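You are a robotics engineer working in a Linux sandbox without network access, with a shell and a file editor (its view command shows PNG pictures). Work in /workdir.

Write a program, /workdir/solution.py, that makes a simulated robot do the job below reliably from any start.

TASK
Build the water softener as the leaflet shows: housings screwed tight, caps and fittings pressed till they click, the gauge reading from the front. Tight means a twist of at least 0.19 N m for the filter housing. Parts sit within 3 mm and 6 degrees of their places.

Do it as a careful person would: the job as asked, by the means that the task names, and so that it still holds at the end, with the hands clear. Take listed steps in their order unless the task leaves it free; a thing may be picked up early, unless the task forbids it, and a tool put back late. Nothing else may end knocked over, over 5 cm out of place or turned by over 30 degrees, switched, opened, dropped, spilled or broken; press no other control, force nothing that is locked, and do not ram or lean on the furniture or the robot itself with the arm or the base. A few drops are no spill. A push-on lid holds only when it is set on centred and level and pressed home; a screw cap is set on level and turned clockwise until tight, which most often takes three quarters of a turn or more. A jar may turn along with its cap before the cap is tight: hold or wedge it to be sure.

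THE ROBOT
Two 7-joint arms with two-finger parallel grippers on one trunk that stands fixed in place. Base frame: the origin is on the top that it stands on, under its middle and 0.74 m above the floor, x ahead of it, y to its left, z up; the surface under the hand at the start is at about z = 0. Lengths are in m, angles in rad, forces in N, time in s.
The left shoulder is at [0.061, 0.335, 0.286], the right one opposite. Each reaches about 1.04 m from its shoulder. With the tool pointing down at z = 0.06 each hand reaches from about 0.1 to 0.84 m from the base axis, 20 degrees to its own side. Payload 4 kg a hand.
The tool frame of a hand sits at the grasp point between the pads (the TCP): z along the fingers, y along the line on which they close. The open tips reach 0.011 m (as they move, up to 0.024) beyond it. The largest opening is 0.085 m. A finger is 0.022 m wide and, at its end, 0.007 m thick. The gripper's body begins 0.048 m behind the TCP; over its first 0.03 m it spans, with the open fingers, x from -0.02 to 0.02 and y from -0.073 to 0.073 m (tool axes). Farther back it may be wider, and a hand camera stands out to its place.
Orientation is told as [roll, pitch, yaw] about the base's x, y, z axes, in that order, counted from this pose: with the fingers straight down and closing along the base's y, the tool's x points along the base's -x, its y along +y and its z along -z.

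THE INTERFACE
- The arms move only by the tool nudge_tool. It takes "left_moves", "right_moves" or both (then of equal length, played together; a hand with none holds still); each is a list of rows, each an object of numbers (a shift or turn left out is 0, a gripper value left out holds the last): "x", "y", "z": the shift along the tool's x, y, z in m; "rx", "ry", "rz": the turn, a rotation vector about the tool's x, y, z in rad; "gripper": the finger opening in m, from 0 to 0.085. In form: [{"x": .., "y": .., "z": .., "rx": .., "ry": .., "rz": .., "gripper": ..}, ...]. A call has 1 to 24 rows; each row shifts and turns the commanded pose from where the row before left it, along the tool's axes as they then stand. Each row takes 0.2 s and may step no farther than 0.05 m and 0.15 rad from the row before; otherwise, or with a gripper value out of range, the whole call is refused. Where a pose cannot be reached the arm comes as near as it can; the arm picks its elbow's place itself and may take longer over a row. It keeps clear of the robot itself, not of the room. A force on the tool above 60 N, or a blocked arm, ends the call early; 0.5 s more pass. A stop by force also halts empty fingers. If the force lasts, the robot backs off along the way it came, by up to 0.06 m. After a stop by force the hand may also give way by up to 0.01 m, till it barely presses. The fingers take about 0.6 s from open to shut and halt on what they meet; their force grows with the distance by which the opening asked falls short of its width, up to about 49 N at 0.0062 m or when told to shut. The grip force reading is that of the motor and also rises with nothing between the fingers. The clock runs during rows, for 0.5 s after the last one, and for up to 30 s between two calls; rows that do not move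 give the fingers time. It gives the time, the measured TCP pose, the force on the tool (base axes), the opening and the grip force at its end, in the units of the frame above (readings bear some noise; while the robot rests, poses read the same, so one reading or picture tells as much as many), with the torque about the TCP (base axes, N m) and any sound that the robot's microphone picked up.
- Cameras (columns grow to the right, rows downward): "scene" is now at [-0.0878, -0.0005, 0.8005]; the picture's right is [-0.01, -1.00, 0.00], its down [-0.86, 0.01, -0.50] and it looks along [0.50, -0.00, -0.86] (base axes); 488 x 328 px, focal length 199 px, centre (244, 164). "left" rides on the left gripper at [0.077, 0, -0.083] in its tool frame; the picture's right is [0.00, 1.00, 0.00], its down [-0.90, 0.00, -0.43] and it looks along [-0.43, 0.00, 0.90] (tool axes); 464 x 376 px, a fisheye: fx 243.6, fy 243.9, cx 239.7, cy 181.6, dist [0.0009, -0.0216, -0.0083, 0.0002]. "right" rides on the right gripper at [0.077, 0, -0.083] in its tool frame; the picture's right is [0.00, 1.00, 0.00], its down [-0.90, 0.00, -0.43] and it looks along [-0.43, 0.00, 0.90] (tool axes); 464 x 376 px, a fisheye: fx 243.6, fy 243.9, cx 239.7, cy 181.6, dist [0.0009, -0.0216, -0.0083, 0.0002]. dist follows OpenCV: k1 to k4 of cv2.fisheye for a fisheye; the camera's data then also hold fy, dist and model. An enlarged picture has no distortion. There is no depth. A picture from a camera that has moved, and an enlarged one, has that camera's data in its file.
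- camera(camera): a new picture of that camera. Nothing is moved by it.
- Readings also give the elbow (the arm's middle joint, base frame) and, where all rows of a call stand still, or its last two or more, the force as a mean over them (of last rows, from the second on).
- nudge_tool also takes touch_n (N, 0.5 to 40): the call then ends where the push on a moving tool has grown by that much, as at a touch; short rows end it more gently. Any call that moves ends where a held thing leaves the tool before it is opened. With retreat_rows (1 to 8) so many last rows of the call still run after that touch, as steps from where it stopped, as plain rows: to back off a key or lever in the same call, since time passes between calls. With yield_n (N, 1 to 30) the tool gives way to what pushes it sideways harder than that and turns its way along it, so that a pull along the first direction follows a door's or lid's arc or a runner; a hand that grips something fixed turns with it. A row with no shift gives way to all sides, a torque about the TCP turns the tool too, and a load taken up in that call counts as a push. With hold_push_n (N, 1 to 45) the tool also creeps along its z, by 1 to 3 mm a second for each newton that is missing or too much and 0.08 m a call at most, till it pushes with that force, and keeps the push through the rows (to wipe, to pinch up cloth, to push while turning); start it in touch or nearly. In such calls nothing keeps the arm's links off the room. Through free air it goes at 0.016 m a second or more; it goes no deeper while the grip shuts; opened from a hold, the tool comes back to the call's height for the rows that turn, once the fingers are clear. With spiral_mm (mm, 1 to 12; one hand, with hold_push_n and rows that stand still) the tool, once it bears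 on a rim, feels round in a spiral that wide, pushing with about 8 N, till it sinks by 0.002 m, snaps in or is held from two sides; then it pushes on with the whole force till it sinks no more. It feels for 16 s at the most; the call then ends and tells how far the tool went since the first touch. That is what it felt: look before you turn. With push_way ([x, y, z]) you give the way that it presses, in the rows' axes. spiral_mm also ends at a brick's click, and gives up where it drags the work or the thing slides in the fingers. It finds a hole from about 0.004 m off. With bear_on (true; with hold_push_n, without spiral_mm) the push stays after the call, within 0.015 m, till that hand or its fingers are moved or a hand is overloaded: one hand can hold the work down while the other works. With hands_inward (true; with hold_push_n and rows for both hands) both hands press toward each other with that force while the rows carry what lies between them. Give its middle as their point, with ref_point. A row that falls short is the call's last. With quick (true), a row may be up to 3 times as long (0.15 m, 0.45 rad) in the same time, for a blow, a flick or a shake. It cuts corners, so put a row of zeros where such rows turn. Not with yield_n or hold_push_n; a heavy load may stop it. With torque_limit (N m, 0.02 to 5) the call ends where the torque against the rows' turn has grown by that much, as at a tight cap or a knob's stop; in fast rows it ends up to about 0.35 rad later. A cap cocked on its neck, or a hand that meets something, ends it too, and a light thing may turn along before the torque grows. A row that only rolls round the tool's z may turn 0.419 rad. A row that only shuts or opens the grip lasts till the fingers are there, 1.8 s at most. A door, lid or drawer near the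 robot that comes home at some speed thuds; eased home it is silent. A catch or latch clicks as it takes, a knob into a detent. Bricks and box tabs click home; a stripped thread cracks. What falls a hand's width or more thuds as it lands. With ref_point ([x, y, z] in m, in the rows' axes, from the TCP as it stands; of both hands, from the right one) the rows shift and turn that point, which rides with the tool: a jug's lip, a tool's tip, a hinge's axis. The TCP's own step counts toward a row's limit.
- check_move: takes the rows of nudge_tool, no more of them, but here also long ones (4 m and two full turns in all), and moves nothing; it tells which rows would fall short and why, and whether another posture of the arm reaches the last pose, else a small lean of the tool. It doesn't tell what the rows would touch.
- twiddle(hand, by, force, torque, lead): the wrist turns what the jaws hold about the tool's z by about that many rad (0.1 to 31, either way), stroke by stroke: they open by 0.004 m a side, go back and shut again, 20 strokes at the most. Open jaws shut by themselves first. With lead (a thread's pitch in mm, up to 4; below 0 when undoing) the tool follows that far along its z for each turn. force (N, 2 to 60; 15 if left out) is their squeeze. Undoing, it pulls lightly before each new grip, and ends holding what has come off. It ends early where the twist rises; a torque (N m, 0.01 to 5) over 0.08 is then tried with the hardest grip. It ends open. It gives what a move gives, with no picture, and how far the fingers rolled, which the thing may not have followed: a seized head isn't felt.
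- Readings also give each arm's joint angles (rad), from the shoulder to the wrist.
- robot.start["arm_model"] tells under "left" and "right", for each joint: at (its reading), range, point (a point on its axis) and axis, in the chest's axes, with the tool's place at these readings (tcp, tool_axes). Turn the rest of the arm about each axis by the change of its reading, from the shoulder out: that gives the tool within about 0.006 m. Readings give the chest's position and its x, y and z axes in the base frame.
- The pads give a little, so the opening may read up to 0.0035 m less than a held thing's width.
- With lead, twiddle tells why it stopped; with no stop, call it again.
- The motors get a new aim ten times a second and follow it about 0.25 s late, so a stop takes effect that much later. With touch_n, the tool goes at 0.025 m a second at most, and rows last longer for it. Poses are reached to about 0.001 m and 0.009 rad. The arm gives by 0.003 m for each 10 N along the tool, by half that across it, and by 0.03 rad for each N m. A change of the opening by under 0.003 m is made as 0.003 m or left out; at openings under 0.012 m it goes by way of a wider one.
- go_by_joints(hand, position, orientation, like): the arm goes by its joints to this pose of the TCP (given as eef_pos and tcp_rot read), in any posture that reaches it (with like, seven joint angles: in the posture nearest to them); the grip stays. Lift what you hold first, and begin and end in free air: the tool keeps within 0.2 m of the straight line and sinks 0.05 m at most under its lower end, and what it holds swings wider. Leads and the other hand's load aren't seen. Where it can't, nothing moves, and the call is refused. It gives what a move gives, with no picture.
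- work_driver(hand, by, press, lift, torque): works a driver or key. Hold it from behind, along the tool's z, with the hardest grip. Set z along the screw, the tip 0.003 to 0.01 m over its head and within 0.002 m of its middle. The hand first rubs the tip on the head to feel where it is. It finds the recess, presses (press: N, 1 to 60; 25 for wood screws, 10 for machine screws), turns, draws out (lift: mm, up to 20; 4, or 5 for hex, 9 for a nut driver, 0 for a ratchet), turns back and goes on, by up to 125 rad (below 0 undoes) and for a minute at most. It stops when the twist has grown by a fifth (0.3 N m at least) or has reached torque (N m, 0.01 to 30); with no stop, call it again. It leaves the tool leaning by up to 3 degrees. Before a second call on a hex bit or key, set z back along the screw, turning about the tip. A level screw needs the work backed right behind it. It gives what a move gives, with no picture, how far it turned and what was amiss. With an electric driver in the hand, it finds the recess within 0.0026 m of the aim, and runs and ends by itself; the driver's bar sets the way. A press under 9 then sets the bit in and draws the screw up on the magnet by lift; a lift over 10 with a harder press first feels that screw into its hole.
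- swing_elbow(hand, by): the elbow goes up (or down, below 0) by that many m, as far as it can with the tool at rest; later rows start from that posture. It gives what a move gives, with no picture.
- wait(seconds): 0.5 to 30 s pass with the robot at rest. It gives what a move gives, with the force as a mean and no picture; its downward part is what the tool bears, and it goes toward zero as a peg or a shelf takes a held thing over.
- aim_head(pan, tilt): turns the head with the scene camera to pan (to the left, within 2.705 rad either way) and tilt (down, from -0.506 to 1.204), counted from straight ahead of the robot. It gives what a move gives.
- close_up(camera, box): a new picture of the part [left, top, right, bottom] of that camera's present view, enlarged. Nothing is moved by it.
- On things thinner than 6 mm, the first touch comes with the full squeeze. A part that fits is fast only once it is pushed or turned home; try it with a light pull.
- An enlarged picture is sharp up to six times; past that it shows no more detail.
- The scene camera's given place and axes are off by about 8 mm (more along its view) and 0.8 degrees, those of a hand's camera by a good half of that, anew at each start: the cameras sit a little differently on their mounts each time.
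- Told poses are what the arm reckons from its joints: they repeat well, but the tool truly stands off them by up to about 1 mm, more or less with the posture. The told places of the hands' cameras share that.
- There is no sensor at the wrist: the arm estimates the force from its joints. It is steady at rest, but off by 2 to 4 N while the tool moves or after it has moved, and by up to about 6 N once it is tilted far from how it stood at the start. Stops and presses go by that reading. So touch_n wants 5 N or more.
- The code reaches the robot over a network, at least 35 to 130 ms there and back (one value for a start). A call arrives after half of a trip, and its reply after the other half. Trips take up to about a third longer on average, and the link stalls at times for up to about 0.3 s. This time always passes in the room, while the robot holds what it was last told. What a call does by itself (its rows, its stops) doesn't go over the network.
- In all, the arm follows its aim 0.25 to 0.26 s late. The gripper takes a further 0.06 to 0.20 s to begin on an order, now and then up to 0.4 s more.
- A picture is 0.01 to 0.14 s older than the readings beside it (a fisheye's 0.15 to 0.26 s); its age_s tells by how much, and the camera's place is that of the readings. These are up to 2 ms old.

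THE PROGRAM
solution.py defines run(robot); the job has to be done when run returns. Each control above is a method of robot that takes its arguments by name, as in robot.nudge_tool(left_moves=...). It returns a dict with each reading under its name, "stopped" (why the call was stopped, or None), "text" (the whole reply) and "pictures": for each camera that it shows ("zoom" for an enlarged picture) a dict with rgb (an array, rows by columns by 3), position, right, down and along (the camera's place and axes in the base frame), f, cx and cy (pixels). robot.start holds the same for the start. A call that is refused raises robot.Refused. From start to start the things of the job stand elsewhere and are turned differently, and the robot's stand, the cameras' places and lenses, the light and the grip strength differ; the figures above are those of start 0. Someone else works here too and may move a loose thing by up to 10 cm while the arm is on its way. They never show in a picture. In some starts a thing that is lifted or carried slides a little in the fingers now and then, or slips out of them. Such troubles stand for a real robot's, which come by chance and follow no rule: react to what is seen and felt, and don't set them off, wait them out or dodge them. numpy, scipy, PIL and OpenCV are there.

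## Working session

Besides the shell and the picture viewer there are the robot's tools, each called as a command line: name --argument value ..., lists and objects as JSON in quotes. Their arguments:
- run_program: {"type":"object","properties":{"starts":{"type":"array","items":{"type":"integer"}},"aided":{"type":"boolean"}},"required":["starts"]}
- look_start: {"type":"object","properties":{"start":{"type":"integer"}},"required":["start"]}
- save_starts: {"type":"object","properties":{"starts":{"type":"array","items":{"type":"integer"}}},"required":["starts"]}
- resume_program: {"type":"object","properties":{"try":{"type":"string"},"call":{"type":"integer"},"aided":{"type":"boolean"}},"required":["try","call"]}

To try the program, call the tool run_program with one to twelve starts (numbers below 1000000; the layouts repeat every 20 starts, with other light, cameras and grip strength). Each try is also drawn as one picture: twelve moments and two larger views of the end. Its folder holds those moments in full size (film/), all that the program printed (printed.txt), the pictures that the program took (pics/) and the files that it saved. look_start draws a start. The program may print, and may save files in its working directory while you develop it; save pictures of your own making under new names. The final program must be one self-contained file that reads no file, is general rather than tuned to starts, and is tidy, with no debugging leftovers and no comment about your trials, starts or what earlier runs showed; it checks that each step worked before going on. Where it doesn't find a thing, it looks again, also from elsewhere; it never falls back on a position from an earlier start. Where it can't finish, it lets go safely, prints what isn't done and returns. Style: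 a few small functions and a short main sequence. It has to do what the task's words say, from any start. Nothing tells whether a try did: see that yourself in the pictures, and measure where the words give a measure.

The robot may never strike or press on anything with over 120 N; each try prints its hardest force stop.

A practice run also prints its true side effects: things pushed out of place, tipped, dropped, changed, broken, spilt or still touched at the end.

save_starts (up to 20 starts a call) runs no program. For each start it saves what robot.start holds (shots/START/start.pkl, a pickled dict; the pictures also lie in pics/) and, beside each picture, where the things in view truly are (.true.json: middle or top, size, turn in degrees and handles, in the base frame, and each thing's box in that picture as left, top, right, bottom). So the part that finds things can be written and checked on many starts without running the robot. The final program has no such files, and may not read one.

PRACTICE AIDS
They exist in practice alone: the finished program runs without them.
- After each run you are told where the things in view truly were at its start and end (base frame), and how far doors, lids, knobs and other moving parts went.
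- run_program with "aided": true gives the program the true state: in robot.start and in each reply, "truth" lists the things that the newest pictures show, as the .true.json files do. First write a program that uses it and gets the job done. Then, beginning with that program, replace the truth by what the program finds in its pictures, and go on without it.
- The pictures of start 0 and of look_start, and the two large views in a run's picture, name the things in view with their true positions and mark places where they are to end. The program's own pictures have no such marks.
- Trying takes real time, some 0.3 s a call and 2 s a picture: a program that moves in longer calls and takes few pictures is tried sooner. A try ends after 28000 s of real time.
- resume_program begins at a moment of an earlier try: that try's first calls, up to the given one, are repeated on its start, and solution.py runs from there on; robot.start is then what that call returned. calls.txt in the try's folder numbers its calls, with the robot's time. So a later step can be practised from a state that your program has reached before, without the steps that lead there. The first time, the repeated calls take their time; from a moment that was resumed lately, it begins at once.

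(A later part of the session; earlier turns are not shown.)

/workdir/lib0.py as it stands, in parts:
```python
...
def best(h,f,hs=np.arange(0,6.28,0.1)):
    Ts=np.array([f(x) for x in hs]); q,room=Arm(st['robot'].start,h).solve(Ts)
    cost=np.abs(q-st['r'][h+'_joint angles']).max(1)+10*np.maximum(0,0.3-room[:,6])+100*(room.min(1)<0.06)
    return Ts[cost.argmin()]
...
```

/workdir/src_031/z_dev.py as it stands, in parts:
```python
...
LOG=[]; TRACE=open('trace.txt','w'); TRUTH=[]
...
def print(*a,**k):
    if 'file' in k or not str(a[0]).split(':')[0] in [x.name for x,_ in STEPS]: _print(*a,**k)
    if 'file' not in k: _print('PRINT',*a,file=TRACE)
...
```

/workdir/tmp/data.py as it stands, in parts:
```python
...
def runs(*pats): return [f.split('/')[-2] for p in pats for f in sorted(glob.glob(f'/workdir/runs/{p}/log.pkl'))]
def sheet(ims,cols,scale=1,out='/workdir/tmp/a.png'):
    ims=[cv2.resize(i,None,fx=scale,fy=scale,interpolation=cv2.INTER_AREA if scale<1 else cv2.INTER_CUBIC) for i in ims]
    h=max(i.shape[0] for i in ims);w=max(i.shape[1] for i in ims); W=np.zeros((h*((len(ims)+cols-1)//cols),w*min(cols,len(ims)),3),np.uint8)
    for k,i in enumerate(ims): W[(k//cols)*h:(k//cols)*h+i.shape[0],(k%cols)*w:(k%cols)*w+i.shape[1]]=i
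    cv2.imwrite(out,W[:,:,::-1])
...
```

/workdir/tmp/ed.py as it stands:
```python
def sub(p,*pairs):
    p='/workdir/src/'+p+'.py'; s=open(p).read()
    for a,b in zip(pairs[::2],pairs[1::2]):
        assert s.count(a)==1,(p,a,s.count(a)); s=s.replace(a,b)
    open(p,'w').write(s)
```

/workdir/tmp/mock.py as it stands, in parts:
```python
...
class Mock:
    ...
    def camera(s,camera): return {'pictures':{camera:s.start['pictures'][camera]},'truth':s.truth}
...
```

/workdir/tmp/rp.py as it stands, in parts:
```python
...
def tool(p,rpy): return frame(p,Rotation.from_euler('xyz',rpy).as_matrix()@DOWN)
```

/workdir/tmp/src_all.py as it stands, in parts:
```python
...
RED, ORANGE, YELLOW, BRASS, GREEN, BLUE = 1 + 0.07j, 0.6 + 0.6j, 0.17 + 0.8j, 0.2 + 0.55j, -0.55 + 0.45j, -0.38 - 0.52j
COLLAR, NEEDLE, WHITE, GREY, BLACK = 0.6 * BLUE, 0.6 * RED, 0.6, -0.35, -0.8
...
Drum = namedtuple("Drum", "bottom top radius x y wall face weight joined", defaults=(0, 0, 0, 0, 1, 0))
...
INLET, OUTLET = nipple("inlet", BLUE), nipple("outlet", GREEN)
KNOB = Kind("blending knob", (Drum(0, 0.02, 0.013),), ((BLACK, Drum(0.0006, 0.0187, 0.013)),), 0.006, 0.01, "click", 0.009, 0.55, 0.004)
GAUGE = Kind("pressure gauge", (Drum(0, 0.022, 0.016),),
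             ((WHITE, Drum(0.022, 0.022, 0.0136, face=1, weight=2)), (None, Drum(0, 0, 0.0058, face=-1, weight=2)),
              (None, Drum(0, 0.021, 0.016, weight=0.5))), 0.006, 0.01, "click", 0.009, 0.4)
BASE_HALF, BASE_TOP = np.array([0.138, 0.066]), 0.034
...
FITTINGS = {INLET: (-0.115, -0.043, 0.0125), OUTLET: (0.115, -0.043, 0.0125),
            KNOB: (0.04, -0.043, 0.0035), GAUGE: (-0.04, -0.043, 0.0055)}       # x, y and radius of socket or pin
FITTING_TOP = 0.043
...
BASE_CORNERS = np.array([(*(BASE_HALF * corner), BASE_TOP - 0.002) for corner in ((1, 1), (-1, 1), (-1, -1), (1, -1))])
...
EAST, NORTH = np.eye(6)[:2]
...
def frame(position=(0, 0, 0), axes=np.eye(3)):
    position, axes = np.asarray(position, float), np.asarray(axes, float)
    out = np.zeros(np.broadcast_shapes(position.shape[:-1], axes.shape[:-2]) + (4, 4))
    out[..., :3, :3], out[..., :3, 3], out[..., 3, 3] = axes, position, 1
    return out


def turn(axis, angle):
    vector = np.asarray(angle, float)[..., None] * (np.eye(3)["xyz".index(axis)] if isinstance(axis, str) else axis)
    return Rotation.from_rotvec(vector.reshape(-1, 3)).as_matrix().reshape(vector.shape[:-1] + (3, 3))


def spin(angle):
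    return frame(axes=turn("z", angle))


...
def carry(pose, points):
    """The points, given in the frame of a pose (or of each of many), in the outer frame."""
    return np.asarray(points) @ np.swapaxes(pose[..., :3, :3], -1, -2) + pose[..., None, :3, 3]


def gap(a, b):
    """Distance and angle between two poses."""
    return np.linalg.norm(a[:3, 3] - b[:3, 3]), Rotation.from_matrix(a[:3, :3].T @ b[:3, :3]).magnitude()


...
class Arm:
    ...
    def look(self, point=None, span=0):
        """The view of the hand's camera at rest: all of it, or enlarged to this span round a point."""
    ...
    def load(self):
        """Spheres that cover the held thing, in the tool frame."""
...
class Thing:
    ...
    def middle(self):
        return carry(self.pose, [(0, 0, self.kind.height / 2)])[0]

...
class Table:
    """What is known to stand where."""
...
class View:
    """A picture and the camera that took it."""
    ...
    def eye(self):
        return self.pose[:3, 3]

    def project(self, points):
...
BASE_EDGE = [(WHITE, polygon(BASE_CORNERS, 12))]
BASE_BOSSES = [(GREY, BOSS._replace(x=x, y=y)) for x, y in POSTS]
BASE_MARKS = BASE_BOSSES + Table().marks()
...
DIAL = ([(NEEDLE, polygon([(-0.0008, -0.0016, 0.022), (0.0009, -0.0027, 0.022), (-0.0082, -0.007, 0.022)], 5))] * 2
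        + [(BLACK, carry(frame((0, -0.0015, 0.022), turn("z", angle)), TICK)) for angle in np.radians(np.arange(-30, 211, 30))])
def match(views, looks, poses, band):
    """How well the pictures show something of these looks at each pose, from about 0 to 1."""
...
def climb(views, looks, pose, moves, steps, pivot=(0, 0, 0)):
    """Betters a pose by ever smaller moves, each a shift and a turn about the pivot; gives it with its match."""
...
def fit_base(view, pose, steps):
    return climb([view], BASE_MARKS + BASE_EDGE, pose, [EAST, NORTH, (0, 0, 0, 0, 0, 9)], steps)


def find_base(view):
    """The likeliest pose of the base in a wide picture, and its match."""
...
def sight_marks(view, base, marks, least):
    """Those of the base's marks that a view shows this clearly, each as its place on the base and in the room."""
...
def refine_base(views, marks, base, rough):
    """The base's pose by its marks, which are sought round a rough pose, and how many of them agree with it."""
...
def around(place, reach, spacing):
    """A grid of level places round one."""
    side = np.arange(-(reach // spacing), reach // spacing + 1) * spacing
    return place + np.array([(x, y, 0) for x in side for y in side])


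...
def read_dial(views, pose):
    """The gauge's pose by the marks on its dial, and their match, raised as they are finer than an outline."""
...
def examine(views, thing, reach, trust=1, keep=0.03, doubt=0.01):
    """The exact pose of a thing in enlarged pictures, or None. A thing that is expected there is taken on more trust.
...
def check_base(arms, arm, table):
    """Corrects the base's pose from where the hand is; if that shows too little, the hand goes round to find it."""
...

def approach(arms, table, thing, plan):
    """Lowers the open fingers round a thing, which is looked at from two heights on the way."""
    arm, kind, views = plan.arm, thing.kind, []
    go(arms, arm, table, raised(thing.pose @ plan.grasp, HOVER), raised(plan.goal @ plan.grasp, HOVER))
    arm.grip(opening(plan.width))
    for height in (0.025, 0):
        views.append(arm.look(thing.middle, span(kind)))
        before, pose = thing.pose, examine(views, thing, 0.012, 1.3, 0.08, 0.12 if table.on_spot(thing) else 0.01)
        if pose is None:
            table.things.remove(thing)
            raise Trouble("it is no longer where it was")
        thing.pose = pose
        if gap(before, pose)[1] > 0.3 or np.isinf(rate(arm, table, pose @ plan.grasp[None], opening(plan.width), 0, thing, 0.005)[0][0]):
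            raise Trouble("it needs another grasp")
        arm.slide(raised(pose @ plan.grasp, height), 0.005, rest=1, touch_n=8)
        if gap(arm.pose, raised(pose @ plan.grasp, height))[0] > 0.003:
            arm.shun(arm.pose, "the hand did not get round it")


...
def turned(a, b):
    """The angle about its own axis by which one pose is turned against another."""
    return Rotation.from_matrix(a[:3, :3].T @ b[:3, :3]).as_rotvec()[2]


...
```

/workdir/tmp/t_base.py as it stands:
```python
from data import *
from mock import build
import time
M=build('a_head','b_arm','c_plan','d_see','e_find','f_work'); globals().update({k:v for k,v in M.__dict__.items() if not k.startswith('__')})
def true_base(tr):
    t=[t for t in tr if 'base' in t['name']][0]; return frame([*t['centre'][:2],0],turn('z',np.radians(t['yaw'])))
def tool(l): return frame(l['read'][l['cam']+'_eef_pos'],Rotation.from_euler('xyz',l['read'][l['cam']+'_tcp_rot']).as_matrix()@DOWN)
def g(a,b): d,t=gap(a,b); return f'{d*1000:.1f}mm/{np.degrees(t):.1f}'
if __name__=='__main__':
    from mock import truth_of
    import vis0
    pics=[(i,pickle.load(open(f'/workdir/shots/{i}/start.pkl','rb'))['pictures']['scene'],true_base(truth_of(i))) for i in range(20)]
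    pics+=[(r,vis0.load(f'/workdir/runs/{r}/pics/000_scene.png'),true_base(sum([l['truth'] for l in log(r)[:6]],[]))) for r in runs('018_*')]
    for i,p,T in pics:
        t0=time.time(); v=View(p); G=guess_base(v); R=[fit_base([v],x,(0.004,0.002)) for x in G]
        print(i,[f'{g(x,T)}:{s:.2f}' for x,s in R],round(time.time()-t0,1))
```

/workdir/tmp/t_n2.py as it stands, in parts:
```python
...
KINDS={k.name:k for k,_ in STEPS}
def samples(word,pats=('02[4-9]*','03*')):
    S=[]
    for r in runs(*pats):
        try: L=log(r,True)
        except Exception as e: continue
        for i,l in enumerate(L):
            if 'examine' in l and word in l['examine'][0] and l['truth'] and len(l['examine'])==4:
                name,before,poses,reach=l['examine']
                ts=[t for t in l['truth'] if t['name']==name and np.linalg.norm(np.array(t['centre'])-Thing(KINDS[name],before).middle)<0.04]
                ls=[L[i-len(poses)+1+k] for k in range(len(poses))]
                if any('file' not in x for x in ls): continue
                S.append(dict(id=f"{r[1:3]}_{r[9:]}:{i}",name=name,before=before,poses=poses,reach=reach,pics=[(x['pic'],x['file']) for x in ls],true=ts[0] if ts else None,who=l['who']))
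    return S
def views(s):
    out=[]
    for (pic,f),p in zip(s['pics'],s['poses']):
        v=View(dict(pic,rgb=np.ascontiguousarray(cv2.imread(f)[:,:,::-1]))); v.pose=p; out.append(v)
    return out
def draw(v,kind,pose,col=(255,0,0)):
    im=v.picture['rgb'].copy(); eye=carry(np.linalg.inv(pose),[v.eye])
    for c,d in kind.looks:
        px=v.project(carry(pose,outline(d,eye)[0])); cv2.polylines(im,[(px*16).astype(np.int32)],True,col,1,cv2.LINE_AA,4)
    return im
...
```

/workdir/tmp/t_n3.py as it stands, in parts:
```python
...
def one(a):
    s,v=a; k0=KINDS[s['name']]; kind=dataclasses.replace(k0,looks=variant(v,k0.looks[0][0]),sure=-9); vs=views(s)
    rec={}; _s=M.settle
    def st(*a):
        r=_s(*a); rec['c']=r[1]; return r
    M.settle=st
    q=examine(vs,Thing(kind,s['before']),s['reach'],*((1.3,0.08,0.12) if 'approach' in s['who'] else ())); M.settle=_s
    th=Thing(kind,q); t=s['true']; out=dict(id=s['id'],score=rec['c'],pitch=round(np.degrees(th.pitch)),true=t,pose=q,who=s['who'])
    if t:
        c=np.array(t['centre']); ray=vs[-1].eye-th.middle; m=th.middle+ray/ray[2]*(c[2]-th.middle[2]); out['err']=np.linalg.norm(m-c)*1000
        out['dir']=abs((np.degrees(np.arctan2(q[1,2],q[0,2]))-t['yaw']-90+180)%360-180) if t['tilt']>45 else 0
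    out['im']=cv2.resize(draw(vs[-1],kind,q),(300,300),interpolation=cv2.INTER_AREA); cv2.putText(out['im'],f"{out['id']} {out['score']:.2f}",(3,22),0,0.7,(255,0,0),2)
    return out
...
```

View /workdir/tmp/a.png

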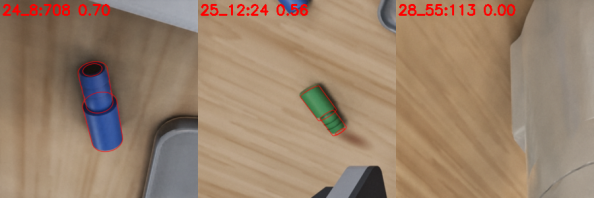

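```bash
cd /workdir/tmp && python - <<'E'
from ed import sub
sub('a_head','''    looks = (colour, Drum(0.0004, 0.0247, 0.0082)), (colour, Drum(0.0247, 0.0425, 0.0061))
''','''    looks = ((colour, Drum(0.0004, 0.0247, 0.0082, joined=1)), (BLACK, Drum(0.043, 0.043, 0.0042, face=1, weight=2)),
             (colour, Drum(0.0247, 0.0425, 0.0064, joined=-1)))
''')
E
cat > t_b2.py <<'E'
from t_n2 import *
def base_samples(pats=('02[68]*','03*')):
    S=[]
    for r in runs(*pats):
        L=log(r,True); things=[]
        for i,l in enumerate(L):
            if 'base' in l and 'check_base' in l['who'] and 'file' in l and things and any('base' in t['name'] for t in l['truth']):
                S.append(dict(id=f"{r[1:3]}_{r[9:]}:{i}",prior=l['base'][0],poses=[l['base'][1]],pics=[(l['pic'],l['file'])],true=true_base(l['truth']),things=things))
            for p in l.get('plans',[]): things=p['things']
    return S
def table_of(s):
    tb=Table(); tb.base=s['prior']; tb.things=[Thing(KINDS[k],p,x) for k,p,x in s['things']]; return tb
MOV=[EAST,NORTH,(0,0,0,0,0,9)]
def marks_of(tb,v):
    marks,seated=[],[t.kind for t in tb.things if t.seated]
    for kind,(x,y,r) in FITTINGS.items():
        c,d=kind.looks[1 if 'bore' in v and kind in(INLET,OUTLET) else -1] if kind in seated else (BRASS,Drum(0,FITTING_TOP-BASE_TOP,r))
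        if 'old' in v and kind in seated and kind in(INLET,OUTLET): d=Drum(0.0247,0.0425,0.0061)
        marks.append((c,d._replace(bottom=d.bottom+BASE_TOP,top=d.top+BASE_TOP,x=x,y=y)))
    return marks
def one(a):
    s,v=a; vs=views(s); tb=table_of(s); marks=marks_of(tb,v)
    rough=climb(vs,marks+BASE_BOSSES+BASE_EDGE,tb.base,MOV,(0.004,0.002,0.001))[0] if 'own' in v else fit_base(vs[0],tb.base,(0.004,0.002,0.001))[0]
    fits=[refine_base(vs,marks,tb.base,r) for r in [rough]+[tb.base]*('both' in v)]
    pose,n=max(fits,key=lambda f:f[1])
    off=abs(carry(pose,BASE_CORNERS)-carry(tb.base,BASE_CORNERS)).max()
    return dict(id=s['id'],n=n,ok=n>=1+(off>0.0016),err=gap(pose,s['true']),prior=gap(tb.base,s['true']),late=any(t.seated and t.kind is INLET for t in tb.things))
if __name__=='__main__':
    S=base_samples(); pickle.dump(S,open('set_base.pkl','wb'))
    S=[s for s in S if any(x and k=='inlet nipple' for k,p,x in s['things'])] if sys.argv[1]=='late' else S
    for v in sys.argv[2:]:
        t0=time.time()
        with Pool(2) as p: X=p.map(one,[(s,v) for s in S])
        ok=[x for x in X if x['ok']]
        print(v,len(X),'marks',np.bincount([x['n'] for x in X]),'fallback',[(x['id'],round(x['prior'][0]*1000)) for x in X if not x['ok']][:12],'err mm',np.percentile([x['err'][0]*1000 for x in ok],[50,90,100]),'deg',np.percentile([np.degrees(x['err'][1]) for x in ok],[50,90,100]),round(time.time()-t0),'s')
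E
OMP_NUM_THREADS=1 python t_b2.py late old new bore own own_both bore_own_both
```

```text
old 47 marks [ 4  9 16 12  6] fallback [('28_56:100', 1), ('28_56:108', 1), ('28_59:118', 2), ('31_41:123', 0), ('31_41:130', 0), ('31_41:141', 1), ('31_43:132', 1), ('31_46:112', 1), ('31_48:101', 2), ('31_52:110', 1), ('31_54:113', 0), ('31_58:114', 1)] err mm [1.06 1.91 2.43] deg [0.34 0.79 1.51] 2 s
new 47 marks [ 8 10 15 12  2] fallback [('28_42:102', 1), ('28_42:106', 0), ('28_56:100', 1), ('28_56:108', 1), ('28_59:114', 1), ('28_59:118', 2), ('31_41:123', 0), ('31_41:130', 0), ('31_41:137', 0), ('31_41:141', 1), ('31_48:101', 2), ('31_51:124', 0)] err mm [1.09 1.68 2.39] deg [0.38 0.77 1.42] 2 s
bore 47 marks [ 2  2 14 28  1] fallback [('31_43:132', 1), ('31_51:124', 0)] err mm [0.89 1.8  2.48] deg [0.24 0.63 1.15] 2 s
own 47 marks [ 6 11 16 12  2] fallback [('28_42:102', 1), ('28_42:106', 0), ('28_56:100', 1), ('28_56:108', 1), ('28_59:114', 1), ('28_59:118', 2), ('31_41:123', 0), ('31_41:130', 0), ('31_41:137', 0), ('31_41:141', 1), ('31_48:101', 2), ('31_52:110', 1)] err mm [1.08 1.66 2.39] deg [0.38 0.76 1.42] 2 s
own_both 47 marks [ 4 11 15 15  2] fallback [('28_42:102', 1), ('28_56:108', 1), ('28_59:114', 1), ('28_59:118', 2), ('31_41:123', 0), ('31_41:130', 0), ('31_41:137', 0), ('31_41:141', 1), ('31_48:101', 2), ('31_52:110', 1), ('31_52:121', 2), ('31_53:126', 1)] err mm [1.   1.63 2.39] deg [0.36 0.73 1.42] 2 s
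bore_own_both 47 marks [ 0  2 13 31  1] fallback [('31_58:114', 1)] err mm [0.86 1.87 2.48] deg [0.29 0.64 1.14] 2 s
```

```bash
cd /workdir/tmp && grep -n "fit_base\|key=lambda fit" ../src/*.py | cut -c1-150; python - <<'E'
from ed import sub
sub('a_head','''    looks = ((colour, Drum(0.0004, 0.0247, 0.0082, joined=1)), (BLACK, Drum(0.043, 0.043, 0.0042, face=1, weight=2)),
             (colour, Drum(0.0247, 0.0425, 0.0064, joined=-1)))
''','''    looks = ((colour, Drum(0.0004, 0.0247, 0.0082, joined=1)), (colour, Drum(0.0247, 0.0425, 0.0064, joined=-1)),
             (BLACK, Drum(0.043, 0.043, 0.0042, face=1, weight=2)))
''')
sub('c_plan','marks.append((colour, Drum(drum.bottom + BASE_TOP, drum.top + BASE_TOP, drum.radius, x, y)))',
 'marks.append((colour, drum._replace(bottom=drum.bottom + BASE_TOP, top=drum.top + BASE_TOP, x=x, y=y)))')
sub('d_see','''BASE_MARKS = BASE_BOSSES + Table().marks()
''','''BARE_MARKS = Table().marks()
''',
'''def peaks(scores''','''def clearest(fits):
    """Of some poses with their matches, the one that matches best."""
    return max(fits, key=lambda fit: fit[1], default=(None, 0))


def peaks(scores''',
'''def fit_base(view, pose, steps):
    return climb([view], BASE_MARKS + BASE_EDGE, pose, [EAST, NORTH, (0, 0, 0, 0, 0, 9)], steps)''',
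'''def fit_base(views, marks, pose, steps):
    return climb(views, marks + BASE_BOSSES + BASE_EDGE, pose, [EAST, NORTH, (0, 0, 0, 0, 0, 9)], steps)''',
'''    fits = [fit_base(view, pose, (0.004, 0.002)) for pose in poses[peaks(scores, poses[:, :3, 3], 4, 0.04)]]
    return max(fits, key=lambda fit: fit[1], default=(None, 0))''',
'''    return clearest(fit_base([view], BARE_MARKS, pose, (0.004, 0.002)) for pose in poses[peaks(scores, poses[:, :3, 3], 4, 0.04)])''',
'rough, _ = fit_base(view, base, (0.008','rough, _ = fit_base([view], BARE_MARKS, base, (0.008',
'sight_marks(view, rough, BASE_MARKS, 0.45)','sight_marks(view, rough, BASE_BOSSES + BARE_MARKS, 0.45)',
'''pose, clear = max((climb(views, DIAL, poses[i], moves, (0.0004, 0.0002, 0.0001)) for i in likeliest), key=lambda fit: fit[1])''',
'''pose, clear = clearest(climb(views, DIAL, poses[i], moves, (0.0004, 0.0002, 0.0001)) for i in likeliest)''')
sub('e_find','''max((pose, clear), find_base(View(robot.camera(camera="scene")["pictures"]["scene"])), key=lambda fit: fit[1])''',
'''clearest([(pose, clear), find_base(View(robot.camera(camera="scene")["pictures"]["scene"]))])''',
'''max((find_base(view) for view, _ in shots[::-3]), key=lambda fit: fit[1])''','''clearest(find_base(view) for view, _ in shots[::-3])''',
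'fit_base(scene, table.base, (0.016','fit_base([scene], table.marks(), table.base, (0.016',
'''    view = arm.look()
    pose, marks = refine_base([view], table.marks(), table.base, fit_base(view, table.base, (0.004, 0.002, 0.001))[0])
    if marks < 1 + (''','''    views, marks, steps = [arm.look()], table.marks(), (0.004, 0.002, 0.001)
    roughs = fit_base(views, marks, table.base, steps)[0], table.base
    pose, agreeing = clearest(refine_base(views, marks, table.base, rough) for rough in roughs)
    if agreeing < 1 + (''',
'''        start = poses[match(views[::2], BASE_EDGE, poses, 0.008).argmax()]
        rough, _ = climb(views, table.marks() + BASE_BOSSES + BASE_EDGE, start, [EAST, NORTH, (0, 0, 0, 0, 0, 9)], (0.004, 0.002, 0.001))
        pose, marks = refine_base(views, table.marks(), rough, rough)
        if marks < 3:''','''        starts = poses[peaks(match(views[::2], BASE_EDGE, poses, 0.008), poses[:, :3, 3], 5, 0.02)]
        roughs = [fit_base(views, marks, start, steps)[0] for start in starts] + [table.base]
        pose, agreeing = clearest(refine_base(views, marks, rough, rough) for rough in roughs)
        if agreeing < 3:''')
sub('z_dev',"lambda r,v,p,steps:len(steps)==3 and LOG[-1].setdefault('base',(p,v.pose))","lambda r,v,m,p,steps:len(steps)==3 and len(v)==1 and LOG[-1].setdefault('base',(p,v[0].pose))")
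E
cat > t_b3.py <<'E'
from t_n2 import *
from t_b2 import table_of
import types
def corrected(l):
    T=tool(l); return View(load(l),T@l['mounts'][l['cam']]@np.linalg.inv(T))
def one(a):
    r,i,things=a; L=log(r,True); tb=table_of(dict(prior=L[i]['base'][0],things=things)); before=tb.base
    tr=[l['truth'] for l in L[i:i+5] if any('base' in t['name'] for t in l['truth'])]; T=true_base(tr[-1]); out=[]
    for force in (0,1):
        tb.base=before; used=[]; cnt=[]
        M.tour=lambda *a:(used.append(1),[(corrected(l),None) for l in L[i+1:i+5]])[1]
        blank=corrected(L[i]); 
        if force: blank.logs*=0
        _r=M.refine_base
        def rb(*a): x=_r(*a); cnt.append(int(x[1])); return x
        M.refine_base=rb
        try: check_base(None,types.SimpleNamespace(look=lambda:blank),tb); res=g(tb.base,T)
        except Trouble: res='LOST'
        M.refine_base=_r
        out.append(f"{'tour' if used else 'one'} {cnt} {res}")
    return f"{r}:{i} prior {g(before,T)} | "+' | '.join(out)
if __name__=='__main__':
    A=[]
    for r in runs('02[68]*','03*'):
        L=log(r,True); things=[]
        for i,l in enumerate(L[:-4]):
            if 'base' in l and 'tour<' in L[i+1]['who'] and 'check_base' in L[i+1]['who'] and 'tour' not in l['who'] and things and l['truth']: A.append((r,i,things))
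            for p in l.get('plans',[]): things=p['things']
    with Pool(2) as p: print('\n'.join(p.map(one,A)))
E
OMP_NUM_THREADS=1 python t_b3.py
```

```text
../src/d_see.py:139:def fit_base(view, pose, steps):
../src/d_see.py:149:    fits = [fit_base(view, pose, (0.004, 0.002)) for pose in poses[peaks(scores, poses[:, :3, 3], 4, 0.04)]]
../src/d_see.py:150:    return max(fits, key=lambda fit: fit[1], default=(None, 0))
../src/d_see.py:182:        rough, _ = fit_base(view, base, (0.008, 0.004, 0.002, 0.001))
../src/d_see.py:216:    pose, clear = max((climb(views, DIAL, poses[i], moves, (0.0004, 0.0002, 0.0001)) for i in likeliest), key=lambda fit: fit[1])
../src/e_find.py:23:        pose, clear = max((pose, clear), find_base(View(robot.camera(camera="scene")["pictures"]["scene"])), key=lambda fit: fit[1
../src/e_find.py:47:        rough, clear = max((find_base(view) for view, _ in shots[::-3]), key=lambda fit: fit[1])
../src/e_find.py:123:            shift = table.base[:3, 3] - fit_base(scene, table.base, (0.016, 0.008, 0.004, 0.002))[0][:3, 3]
../src/e_find.py:160:    pose, marks = refine_base([view], table.marks(), table.base, fit_base(view, table.base, (0.004, 0.002, 0.001))[0])
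../src/z_dev.py:68:watch('fit_base',lambda r,v,p,steps:len(steps)==3 and LOG[-1].setdefault('base',(p,v.pose)))
028_start40:74 prior 1.1mm/0.3 | tour [0, 0, 4, 0, 0, 0, 4, 4] 0.9mm/0.5 | tour [0, 0, 4, 0, 0, 0, 4, 4] 0.9mm/0.5
028_start40:82 prior 0.9mm/0.5 | tour [0, 0, 4, 0, 0, 0, 0, 4] 1.1mm/0.4 | tour [0, 0, 4, 0, 0, 0, 0, 4] 1.1mm/0.4
028_start55:86 prior 1.0mm/0.5 | tour [1, 1, 14, 0, 0, 0, 0, 14] 0.7mm/0.4 | tour [0, 0, 14, 0, 0, 0, 0, 14] 0.7mm/0.4
028_start56:100 prior 0.7mm/0.1 | one [3, 3] 0.4mm/0.2 | tour [0, 0, 13, 1, 1, 1, 0, 13] 0.8mm/0.1
028_start56:108 prior 0.9mm/0.3 | one [3, 3] 0.4mm/0.0 | tour [0, 0, 14, 0, 0, 0, 0, 14] 1.0mm/0.1
028_start59:118 prior 1.9mm/0.5 | one [3, 3] 0.8mm/0.3 | tour [0, 0, 12, 0, 12, 0, 12, 12] 0.8mm/0.1
031_start41:123 prior 0.5mm/0.0 | one [3, 3] 0.4mm/0.0 | tour [0, 0, 0, 9, 0, 0, 1, 9] 0.6mm/0.0
031_start41:130 prior 0.5mm/0.0 | one [3, 3] 0.7mm/0.0 | tour [0, 0, 0, 9, 0, 1, 0, 10] 0.3mm/0.3
031_start41:141 prior 0.7mm/0.4 | one [3, 3] 0.5mm/0.2 | tour [0, 0, 10, 0, 0, 0, 10, 11] 0.5mm/0.2
031_start43:132 prior 0.7mm/0.1 | one [2, 3] 0.5mm/0.4 | tour [0, 0, 10, 10, 3, 0, 1, 10] 1.1mm/0.1
031_start46:112 prior 1.3mm/0.2 | one [3, 3] 1.3mm/0.5 | tour [0, 0, 9, 9, 0, 0, 1, 9] 1.6mm/0.4
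031_start48:101 prior 2.4mm/0.3 | one [3, 3] 2.5mm/0.4 | tour [0, 0, 13, 0, 0, 4, 0, 13] 2.3mm/0.4
031_start51:91 prior 0.5mm/0.5 | tour [1, 1, 9, 0, 9, 0, 0, 9] 1.4mm/0.5 | tour [0, 0, 9, 0, 9, 0, 0, 9] 1.4mm/0.5
031_start52:110 prior 0.7mm/0.5 | one [3, 3] 1.9mm/0.4 | tour [0, 0, 9, 0, 0, 9, 2, 9] 1.9mm/0.5
031_start54:113 prior 0.2mm/0.2 | one [2, 2] 0.6mm/0.1 | tour [0, 0, 9, 0, 0, 1, 0, 9] 0.6mm/0.4
031_start55:77 prior 0.6mm/0.4 | tour [1, 1, 14, 0, 0, 0, 0, 14] 0.7mm/0.3 | tour [0, 0, 14, 0, 0, 0, 0, 14] 0.7mm/0.3
031_start57:89 prior 0.2mm/0.3 | tour [1, 1, 5, 0, 0, 0, 0, 5] 1.4mm/0.4 | tour [0, 0, 5, 0, 0, 0, 0, 5] 1.4mm/0.4
031_start58:79 prior 0.9mm/0.4 | tour [0, 0, 6, 0, 6, 6, 0, 6] 1.3mm/0.5 | tour [0, 0, 6, 0, 6, 6, 0, 6] 1.3mm/0.5
031_start58:114 prior 1.0mm/0.7 | tour [1, 1, 6, 0, 0, 0, 3, 7] 2.0mm/0.4 | tour [0, 0, 6, 0, 0, 0, 3, 7] 2.0mm/0.4
```

```bash
cd /workdir/tmp && cat > t_g2.py <<'E'
from t_n2 import *
ims=[]
for r in runs('02[4-9]*','03*'):
    L=log(r,True)
    for i,l in enumerate(L):
        if 'hold' in l and l['hold'][0]=='pressure gauge' and len(l['hold'])==4 and 'file' in l and l['truth']:
            _,h,T,cam=l['hold']; v=View(load(l)); v.pose=cam; pose=T@h
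            t=[t for t in l['truth'] if 'gauge' in t['name']]
            if not t: continue
            t=t[0]
            sunk=frame(np.outer(np.arange(-3,40),(0,0,-0.001)))@pose; sc=match([v],GAUGE.looks,sunk,0.0012)
            q,c=read_dial([v],pose); eye=carry(np.linalg.inv(pose),[v.eye])[0]-(0,0,0.022)
            ye=lambda q:(np.degrees(np.arctan2(q[1,0],q[0,0]))-t['yaw']+180)%360-180
            print(f"{r[1:3]}_{r[9:]}:{i}",'slope %.2f'%(eye[2]/np.linalg.norm(eye)),'err',(Thing(GAUGE,pose).middle-t['centre'])*1000,'tilt',t['tilt'],'near %.2f best %.2f at %d'%(sc[:6].max(),sc.max(),sc.argmax()-3),'dial %.2f'%c,'yaw before %.0f after %.0f'%(ye(pose),ye(q)),'moved %.1f'%(gap(pose,q)[0]*1000))
            if sc.argmax()>6 or c<0.6 or abs(ye(q))>4:
                im=cv2.resize(draw(v,GAUGE,pose),(300,300),interpolation=cv2.INTER_AREA); cv2.putText(im,f"{r[1:3]}_{r[9:]}:{i}",(3,22),0,0.7,(255,0,0),2); ims.append(im)
L=log('031_start48',True)
for i in (137,138): ims.append(cv2.resize(load(L[i])['rgb'],(300,300)))
sheet(ims,4,1)
E
OMP_NUM_THREADS=1 python t_g2.py
```

```text
24_0:701 slope 0.77 err [-0.97 -0.5  -0.1 ] tilt 1 near 0.31 best 0.43 at 7 dial 1.18 yaw before 1 after 0 moved 1.3
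24_10:120 slope 0.77 err [1.17 1.05 0.5 ] tilt 0 near 0.65 best 0.65 at 0 dial 0.94 yaw before 0 after 0 moved 0.3
24_2:142 slope 0.91 err [ 0.01 -1.23 -0.3 ] tilt 0 near 0.21 best 0.24 at 22 dial 1.31 yaw before -0 after 0 moved 2.7
24_5:130 slope 0.76 err [ 0.49  0.93 -0.  ] tilt 0 near 0.55 best 0.55 at -1 dial 0.73 yaw before 0 after 0 moved 1.0
24_7:131 slope 0.66 err [-0.16  0.35 -0.  ] tilt 0 near 0.57 best 0.57 at 0 dial 1.11 yaw before -0 after -1 moved 0.7
24_9:124 slope 0.64 err [-0.09  0.45  0.7 ] tilt 0 near 0.43 best 0.43 at -1 dial 1.15 yaw before -0 after -0 moved 0.5
25_12:116 slope 0.41 err [-0.06 -0.91  1.92] tilt 2 near 0.57 best 0.61 at 3 dial 0.36 yaw before 3 after -58 moved 5.0
25_12:120 slope 0.75 err [-0.31  0.54 -0.1 ] tilt 0 near 0.62 best 0.62 at 0 dial 0.60 yaw before 1 after 1 moved 0.6
25_13:117 slope 0.77 err [-0.16  0.26  0.2 ] tilt 0 near 0.49 best 0.49 at 0 dial 1.19 yaw before -0 after -0 moved 0.4
26_14:153 slope 0.76 err [ 0.49  1.66 -0.  ] tilt 0 near 0.51 best 0.51 at -1 dial 0.99 yaw before -0 after 0 moved 0.6
26_16:307 slope 0.75 err [ 2.06 -1.33  0.  ] tilt 0 near 0.57 best 0.57 at 0 dial 1.14 yaw before -0 after -0 moved 0.6
26_16:311 slope 0.75 err [ 0.17 -0.33  0.8 ] tilt 0 near 0.63 best 0.63 at -1 dial 1.09 yaw before 0 after 0 moved 0.8
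26_17:190 slope 0.78 err [ 0.39  0.86 -0.7 ] tilt 1 near 0.44 best 0.44 at 1 dial 1.22 yaw before 0 after 0 moved 1.2
26_19:428 slope 0.76 err [ 0.75 -0.03  0.1 ] tilt 0 near 0.53 best 0.53 at -1 dial 1.09 yaw before -0 after -1 moved 0.4
28_40:113 slope 0.56 err [-0.48 -0.3   0.5 ] tilt 0 near 0.29 best 0.36 at 4 dial 1.06 yaw before -0 after 0 moved 0.9
28_42:107 slope 0.56 err [0.54 0.79 0.  ] tilt 0 near 0.53 best 0.53 at 0 dial 0.79 yaw before -1 after -0 moved 1.1
28_56:113 slope 0.66 err [-0.27 -0.54 -0.01] tilt 0 near 0.62 best 0.62 at 0 dial 0.63 yaw before 0 after 0 moved 0.1
28_59:123 slope 0.74 err [ 1.95 -0.67 -0.  ] tilt 0 near 0.44 best 0.44 at 1 dial 0.99 yaw before -0 after -0 moved 0.7
31_41:146 slope 0.78 err [ 1.31 -0.53 -0.4 ] tilt 0 near 0.62 best 0.62 at 1 dial 0.90 yaw before 1 after 0 moved 0.6
31_43:137 slope 0.85 err [-0.39  0.16  0.1 ] tilt 0 near 0.81 best 0.81 at -1 dial 1.21 yaw before -0 after 0 moved 0.2
31_46:120 slope 0.42 err [0.32 1.13 0.  ] tilt 0 near 0.65 best 0.65 at -1 dial 0.72 yaw before 0 after -0 moved 1.7
31_46:124 slope 0.56 err [ 0.94  0.14 -0.3 ] tilt 0 near 0.72 best 0.72 at 0 dial 0.61 yaw before 1 after 0 moved 0.9
31_51:125 slope 0.86 err [-0.39  0.17 -0.1 ] tilt 0 near 0.27 best 0.39 at 9 dial 1.23 yaw before 0 after 0 moved 1.3
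31_52:118 slope 0.25 err [ 0.15 -0.83 -0.19] tilt 0 near 0.65 best 0.65 at 1 dial 0.47 yaw before 0 after 0 moved 3.2
31_52:122 slope 0.74 err [ 0.78 -0.15 -0.1 ] tilt 0 near 0.35 best 0.42 at 3 dial 0.73 yaw before 1 after 1 moved 1.6
31_53:118 slope 0.73 err [ 0.73  0.44 -0.2 ] tilt 0 near 0.04 best 0.36 at 6 dial 1.15 yaw before -1 after -0 moved 1.6
31_53:122 slope 0.62 err [-0.87 -0.6  -1.2 ] tilt 0 near 0.17 best 0.49 at 6 dial 1.21 yaw before 2 after 0 moved 1.3
31_53:127 slope 0.73 err [-0.33 -0.91 -0.2 ] tilt 0 near 0.01 best 0.40 at 9 dial 1.16 yaw before -0 after -0 moved 2.1
31_54:122 slope 0.64 err [ 0.57  1.49 -0.39] tilt 0 near 0.54 best 0.54 at 1 dial 0.95 yaw before 1 after 0 moved 1.1
31_55:153 slope 0.24 err [-0.07  0.34 -0.4 ] tilt 1 near 0.65 best 0.65 at -1 dial 0.42 yaw before 0 after 0 moved 3.4
31_55:157 slope 0.61 err [2.24 0.39 2.09] tilt 1 near 0.31 best 0.37 at 3 dial 0.72 yaw before 0 after 0 moved 3.2
31_57:124 slope 0.78 err [ 0.85  0.5  -0.3 ] tilt 0 near 0.69 best 0.69 at 1 dial 0.47 yaw before -0 after 30 moved 1.4
31_58:123 slope 0.67 err [0.68 2.09 0.62] tilt 0 near 0.44 best 0.44 at 1 dial 0.53 yaw before -0 after -0 moved 1.5
```

View /workdir/tmp/a.png

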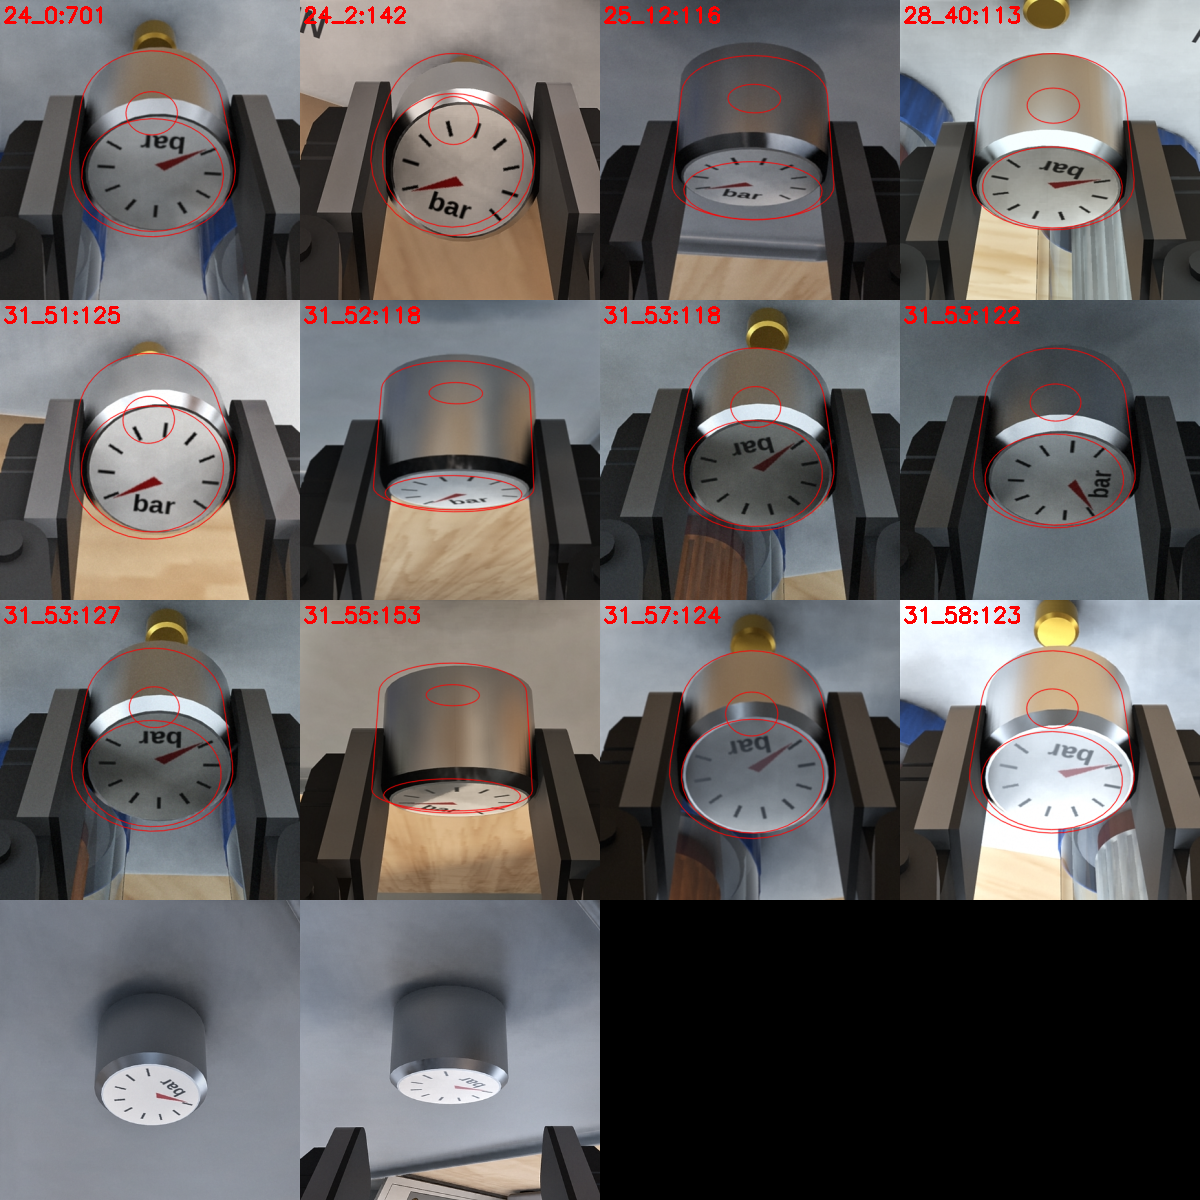

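```bash
cd /workdir/tmp && cat > t_g3.py <<'E'
from t_n2 import *
def gauge_samples():
    S=[]
    for r in runs('02[4-9]*','03*'):
        L=log(r,True); n=0
        for i,l in enumerate(L):
            t=[t for t in l['truth'] if 'gauge' in t['name']]
            if not t or 'file' not in l or not l.get('box') or l['cam']=='scene' or 'mounts' not in l or t[0]['tilt']>3: continue
            if not (l.get('examine',[0])[0]=='pressure gauge' or l.get('hold',[0])[0]=='pressure gauge' or 'true_up' in l['who']): continue
            t=t[0]; T=tool(l); v=View(load(l),T@l['mounts'][l['cam']]@np.linalg.inv(T)); del l['pic']['rgb']
            pose=frame(np.array(t['centre'])-(0,0,0.011),turn('z',np.radians(t['yaw'])))
            px=v.project(pose[:3,3]+(0,0,0.022))
            if not (60<px[0]<v.logs.shape[1]-60 and 60<px[1]<v.logs.shape[0]-60) or np.linalg.norm(v.eye-pose[:3,3])/v.picture['f']>0.0005: continue
            n+=1
            if n<9: S.append(dict(id=f"{r[1:3]}_{r[9:]}:{i}",poses=[v.pose],pics=[(l['pic'],l['file'])],true=pose,who=l['who']))
    return S
NEED=DIAL[0][1]; TICKS=DIAL[2:]
VAR={'old':DIAL,'mix':[(NEEDLE,NEED),(None,NEED)]+TICKS,'mix3':[(NEEDLE,NEED),(NEEDLE,NEED),(None,NEED),(None,NEED)]+TICKS,
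     'pale':[(0.3*RED,NEED)]*2+TICKS,'pale2':[(0.3*RED,NEED)]*2+[(0.5*BLACK,t) for _,t in TICKS],'pale3':[(0.3*RED,NEED)]*3+[(0.5*BLACK,t) for _,t in TICKS]}
def one(a):
    s,v=a; M.DIAL=VAR[v]; vs=views(s); P=s['true']
    start=climb(vs,GAUGE.looks,P,[EAST,NORTH],(0.002,0.001,0.0005),(0,0,GAUGE.mark))[0] if 'aim_load' not in s['who'] else P
    q,c=read_dial(vs,start); eye=vs[0].eye-P[:3,3]-(0,0,0.022)
    moves=[EAST,NORTH,(0,0,0,0,0,90)]
    wrong=max(climb(vs,M.DIAL,q@spin(a),moves,(0.0004,0.0002,0.0001))[1] for a in (-0.52,0.52,1.05,-1.05))*1.4
    return dict(id=s['id'],c=c,err=abs(np.degrees(turned(q,P))),wrong=wrong,slope=eye[2]/np.linalg.norm(eye),who=s['who'])
if __name__=='__main__':
    import os
    if not os.path.exists('set_dial.pkl'): pickle.dump(gauge_samples(),open('set_dial.pkl','wb'))
    S=pickle.load(open('set_dial.pkl','rb'))
    for v in sys.argv[1:]:
        t0=time.time()
        with Pool(2) as p: X=p.map(one,[(s,v) for s in S])
        st=[x for x in X if x['slope']>0.45]
        print(v,len(X),len(st),'score',np.percentile([x['c'] for x in st],[0,5,25,50]),'margin',np.percentile([x['c']-x['wrong'] for x in st],[0,5,25,50]),'err',np.percentile([x['err'] for x in st],[50,90]),'bad',[(x['id'],round(float(x['slope']),2),round(float(x['c']),2),round(x['err'])) for x in X if x['err']>3 or x['c']<0.4],round(time.time()-t0),'s')
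E
OMP_NUM_THREADS=1 python t_g3.py old mix pale pale2 pale3
```

```text
old 185 177 score [0.52 0.66 0.88 1.02] margin [-0.58  0.24  0.36  0.41] err [0.   0.52] bad [('24_9:125', 0.75, 0.62, 60), ('31_46:121', 0.81, 0.53, 60), ('31_48:108', 0.34, 0.29, 0), ('31_48:113', 0.35, 0.29, 1)] 19 s
mix 185 177 score [0.52 0.71 0.9  1.  ] margin [-0.51  0.23  0.31  0.34] err [0.16 0.52] bad [('24_9:125', 0.75, 0.62, 60), ('28_40:114', 0.78, 0.72, 29), ('31_46:121', 0.81, 0.52, 61), ('31_52:118', 0.26, 0.33, 58)] 25 s
pale 185 177 score [0.63 0.77 0.97 1.08] margin [-0.6   0.34  0.42  0.46] err [0.   0.52] bad [('24_9:125', 0.75, 0.63, 61), ('31_48:108', 0.34, 0.34, 0), ('31_48:113', 0.35, 0.35, 1)] 19 s
pale2 185 177 score [0.66 1.01 1.18 1.25] margin [-0.64  0.36  0.45  0.48] err [0.36 0.52] bad [('24_9:125', 0.75, 0.67, 61), ('31_46:121', 0.81, 0.66, 61)] 19 s
pale3 185 177 score [0.59 1.02 1.17 1.24] margin [-0.71  0.43  0.53  0.56] err [0.36 0.52] bad [('24_9:125', 0.75, 0.59, 61)] 21 s
```

```bash
cd /workdir/tmp && python - <<'E'
from ed import sub
sub('a_head','0.6 * BLUE, 0.6 * RED, 0.6, -0.35, -0.8','0.6 * BLUE, 0.3 * RED, 0.6, -0.35, -0.8')
sub('d_see','5))] * 2\n        + [(BLACK, carry(','5))] * 3\n        + [(GREY, carry(',
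 'around(np.zeros(3), 0.0031, 0.001)','around(np.zeros(3), 0.0051, 0.001)')
E
sed -i "s/^NEED=.*/NEED=DIAL[0][1]; TICKS=DIAL[3:]/" t_g3.py; OMP_NUM_THREADS=1 python t_g3.py old
cat > t_g4.py <<'E'
from t_n2 import *
S=pickle.load(open('set_gauge.pkl','rb'))
def one(s):
    kind=GAUGE; vs=views(s); rec={}; _s=M.settle
    def st(*a):
        r=_s(*a); rec['c']=r[1]; rec['p']=r[0]; return r
    M.settle=st
    t0=time.time(); q=examine(vs,Thing(kind,s['before']),s['reach'],*((1.3,0.08,0.12) if 'approach' in s['who'] else ())); M.settle=_s
    th=Thing(kind,rec['p'] if q is None else q); t=s['true']; eye=vs[-1].eye-th.middle
    out=dict(id=s['id'],score=rec['c'],pitch=round(np.degrees(th.pitch)),true=t,who=s['who'],ok=q is not None,slope=eye[2]/np.linalg.norm(eye),t=time.time()-t0)
    if t:
        c=np.array(t['centre']); ray=vs[-1].eye-th.middle; m=th.middle+ray/ray[2]*(c[2]-th.middle[2]); out['err']=np.linalg.norm(m-c)*1000
        out['yaw']=abs((np.degrees(np.arctan2(th.pose[1,0],th.pose[0,0]))-t['yaw']+180)%360-180)
    out['im']=cv2.resize(draw(vs[-1],kind,th.pose),(300,300),interpolation=cv2.INTER_AREA); cv2.putText(out['im'],f"{out['id']} {out['score']:.2f}",(3,22),0,0.7,(255,0,0),2)
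    return out
if __name__=='__main__':
    with Pool(2) as p: X=p.map(one,S)
    up=[x for x in X if x['true'] and x['true']['tilt']<5]; no=[x for x in X if not x['true']]
    print('time',np.mean([x['t'] for x in X]))
    print('up',len(up),np.percentile([x['score'] for x in up],[0,5,25,50]),'err',np.percentile([x['err'] for x in up],[50,90,100]))
    print('low',[(x['id'],round(float(x['score']),2),round(float(x['slope']),2),x['pitch']) for x in sorted(up,key=lambda x:x['score'])[:20]])
    print('bad',[(x['id'],round(x['err']),round(x['yaw']),x['pitch']) for x in up if x['err']>4 or x['yaw']>4 or x['pitch']])
    for p in (0,90,180): print('none',p,np.sort([x['score'] for x in no if x['pitch']==p])[-8:])
    sheet([x['im'] for x in sorted(no,key=lambda x:-x['score'])[:7]+sorted(up,key=lambda x:x['score'])[:7]],7,0.66)
E
OMP_NUM_THREADS=1 python t_g4.py
```

```text
old 185 177 score [0.81 1.06 1.19 1.26] margin [0.23 0.44 0.53 0.56] err [0.   0.52] bad [] 34 s
time 1.473102926350326
up 155 [0.5  0.53 1.13 1.22] err [1.43 2.72 3.05]
low [('31_48:128', 0.5, 0.41, 0), ('31_48:148', 0.5, 0.41, 0), ('31_48:118', 0.51, 0.41, 0), ('31_48:143', 0.51, 0.41, 0), ('31_48:108', 0.51, 0.41, 0), ('31_48:133', 0.52, 0.41, 0), ('31_48:138', 0.52, 0.41, 0), ('31_48:113', 0.53, 0.41, 0), ('31_48:123', 0.53, 0.41, 0), ('31_48:163', 0.53, 0.42, 0), ('31_48:158', 0.53, 0.42, 0), ('31_48:153', 0.53, 0.42, 0), ('31_53:28', 0.89, 0.97, 0), ('24_6:27', 0.98, 0.98, 0), ('31_55:152', 1.0, 0.47, 0), ('31_52:117', 1.01, 0.48, 0), ('28_42:105', 1.03, 0.72, 0), ('31_58:121', 1.06, 0.8, 0), ('24_10:121', 1.07, 0.87, 0), ('24_0:702', 1.07, 0.88, 0)]
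bad []
none 0 [0.03 0.51]
none 90 [0.47 0.47 0.49 0.51 0.53 0.54 0.55 0.59]
none 180 [0.29 0.53 0.6  0.64 0.66]
```

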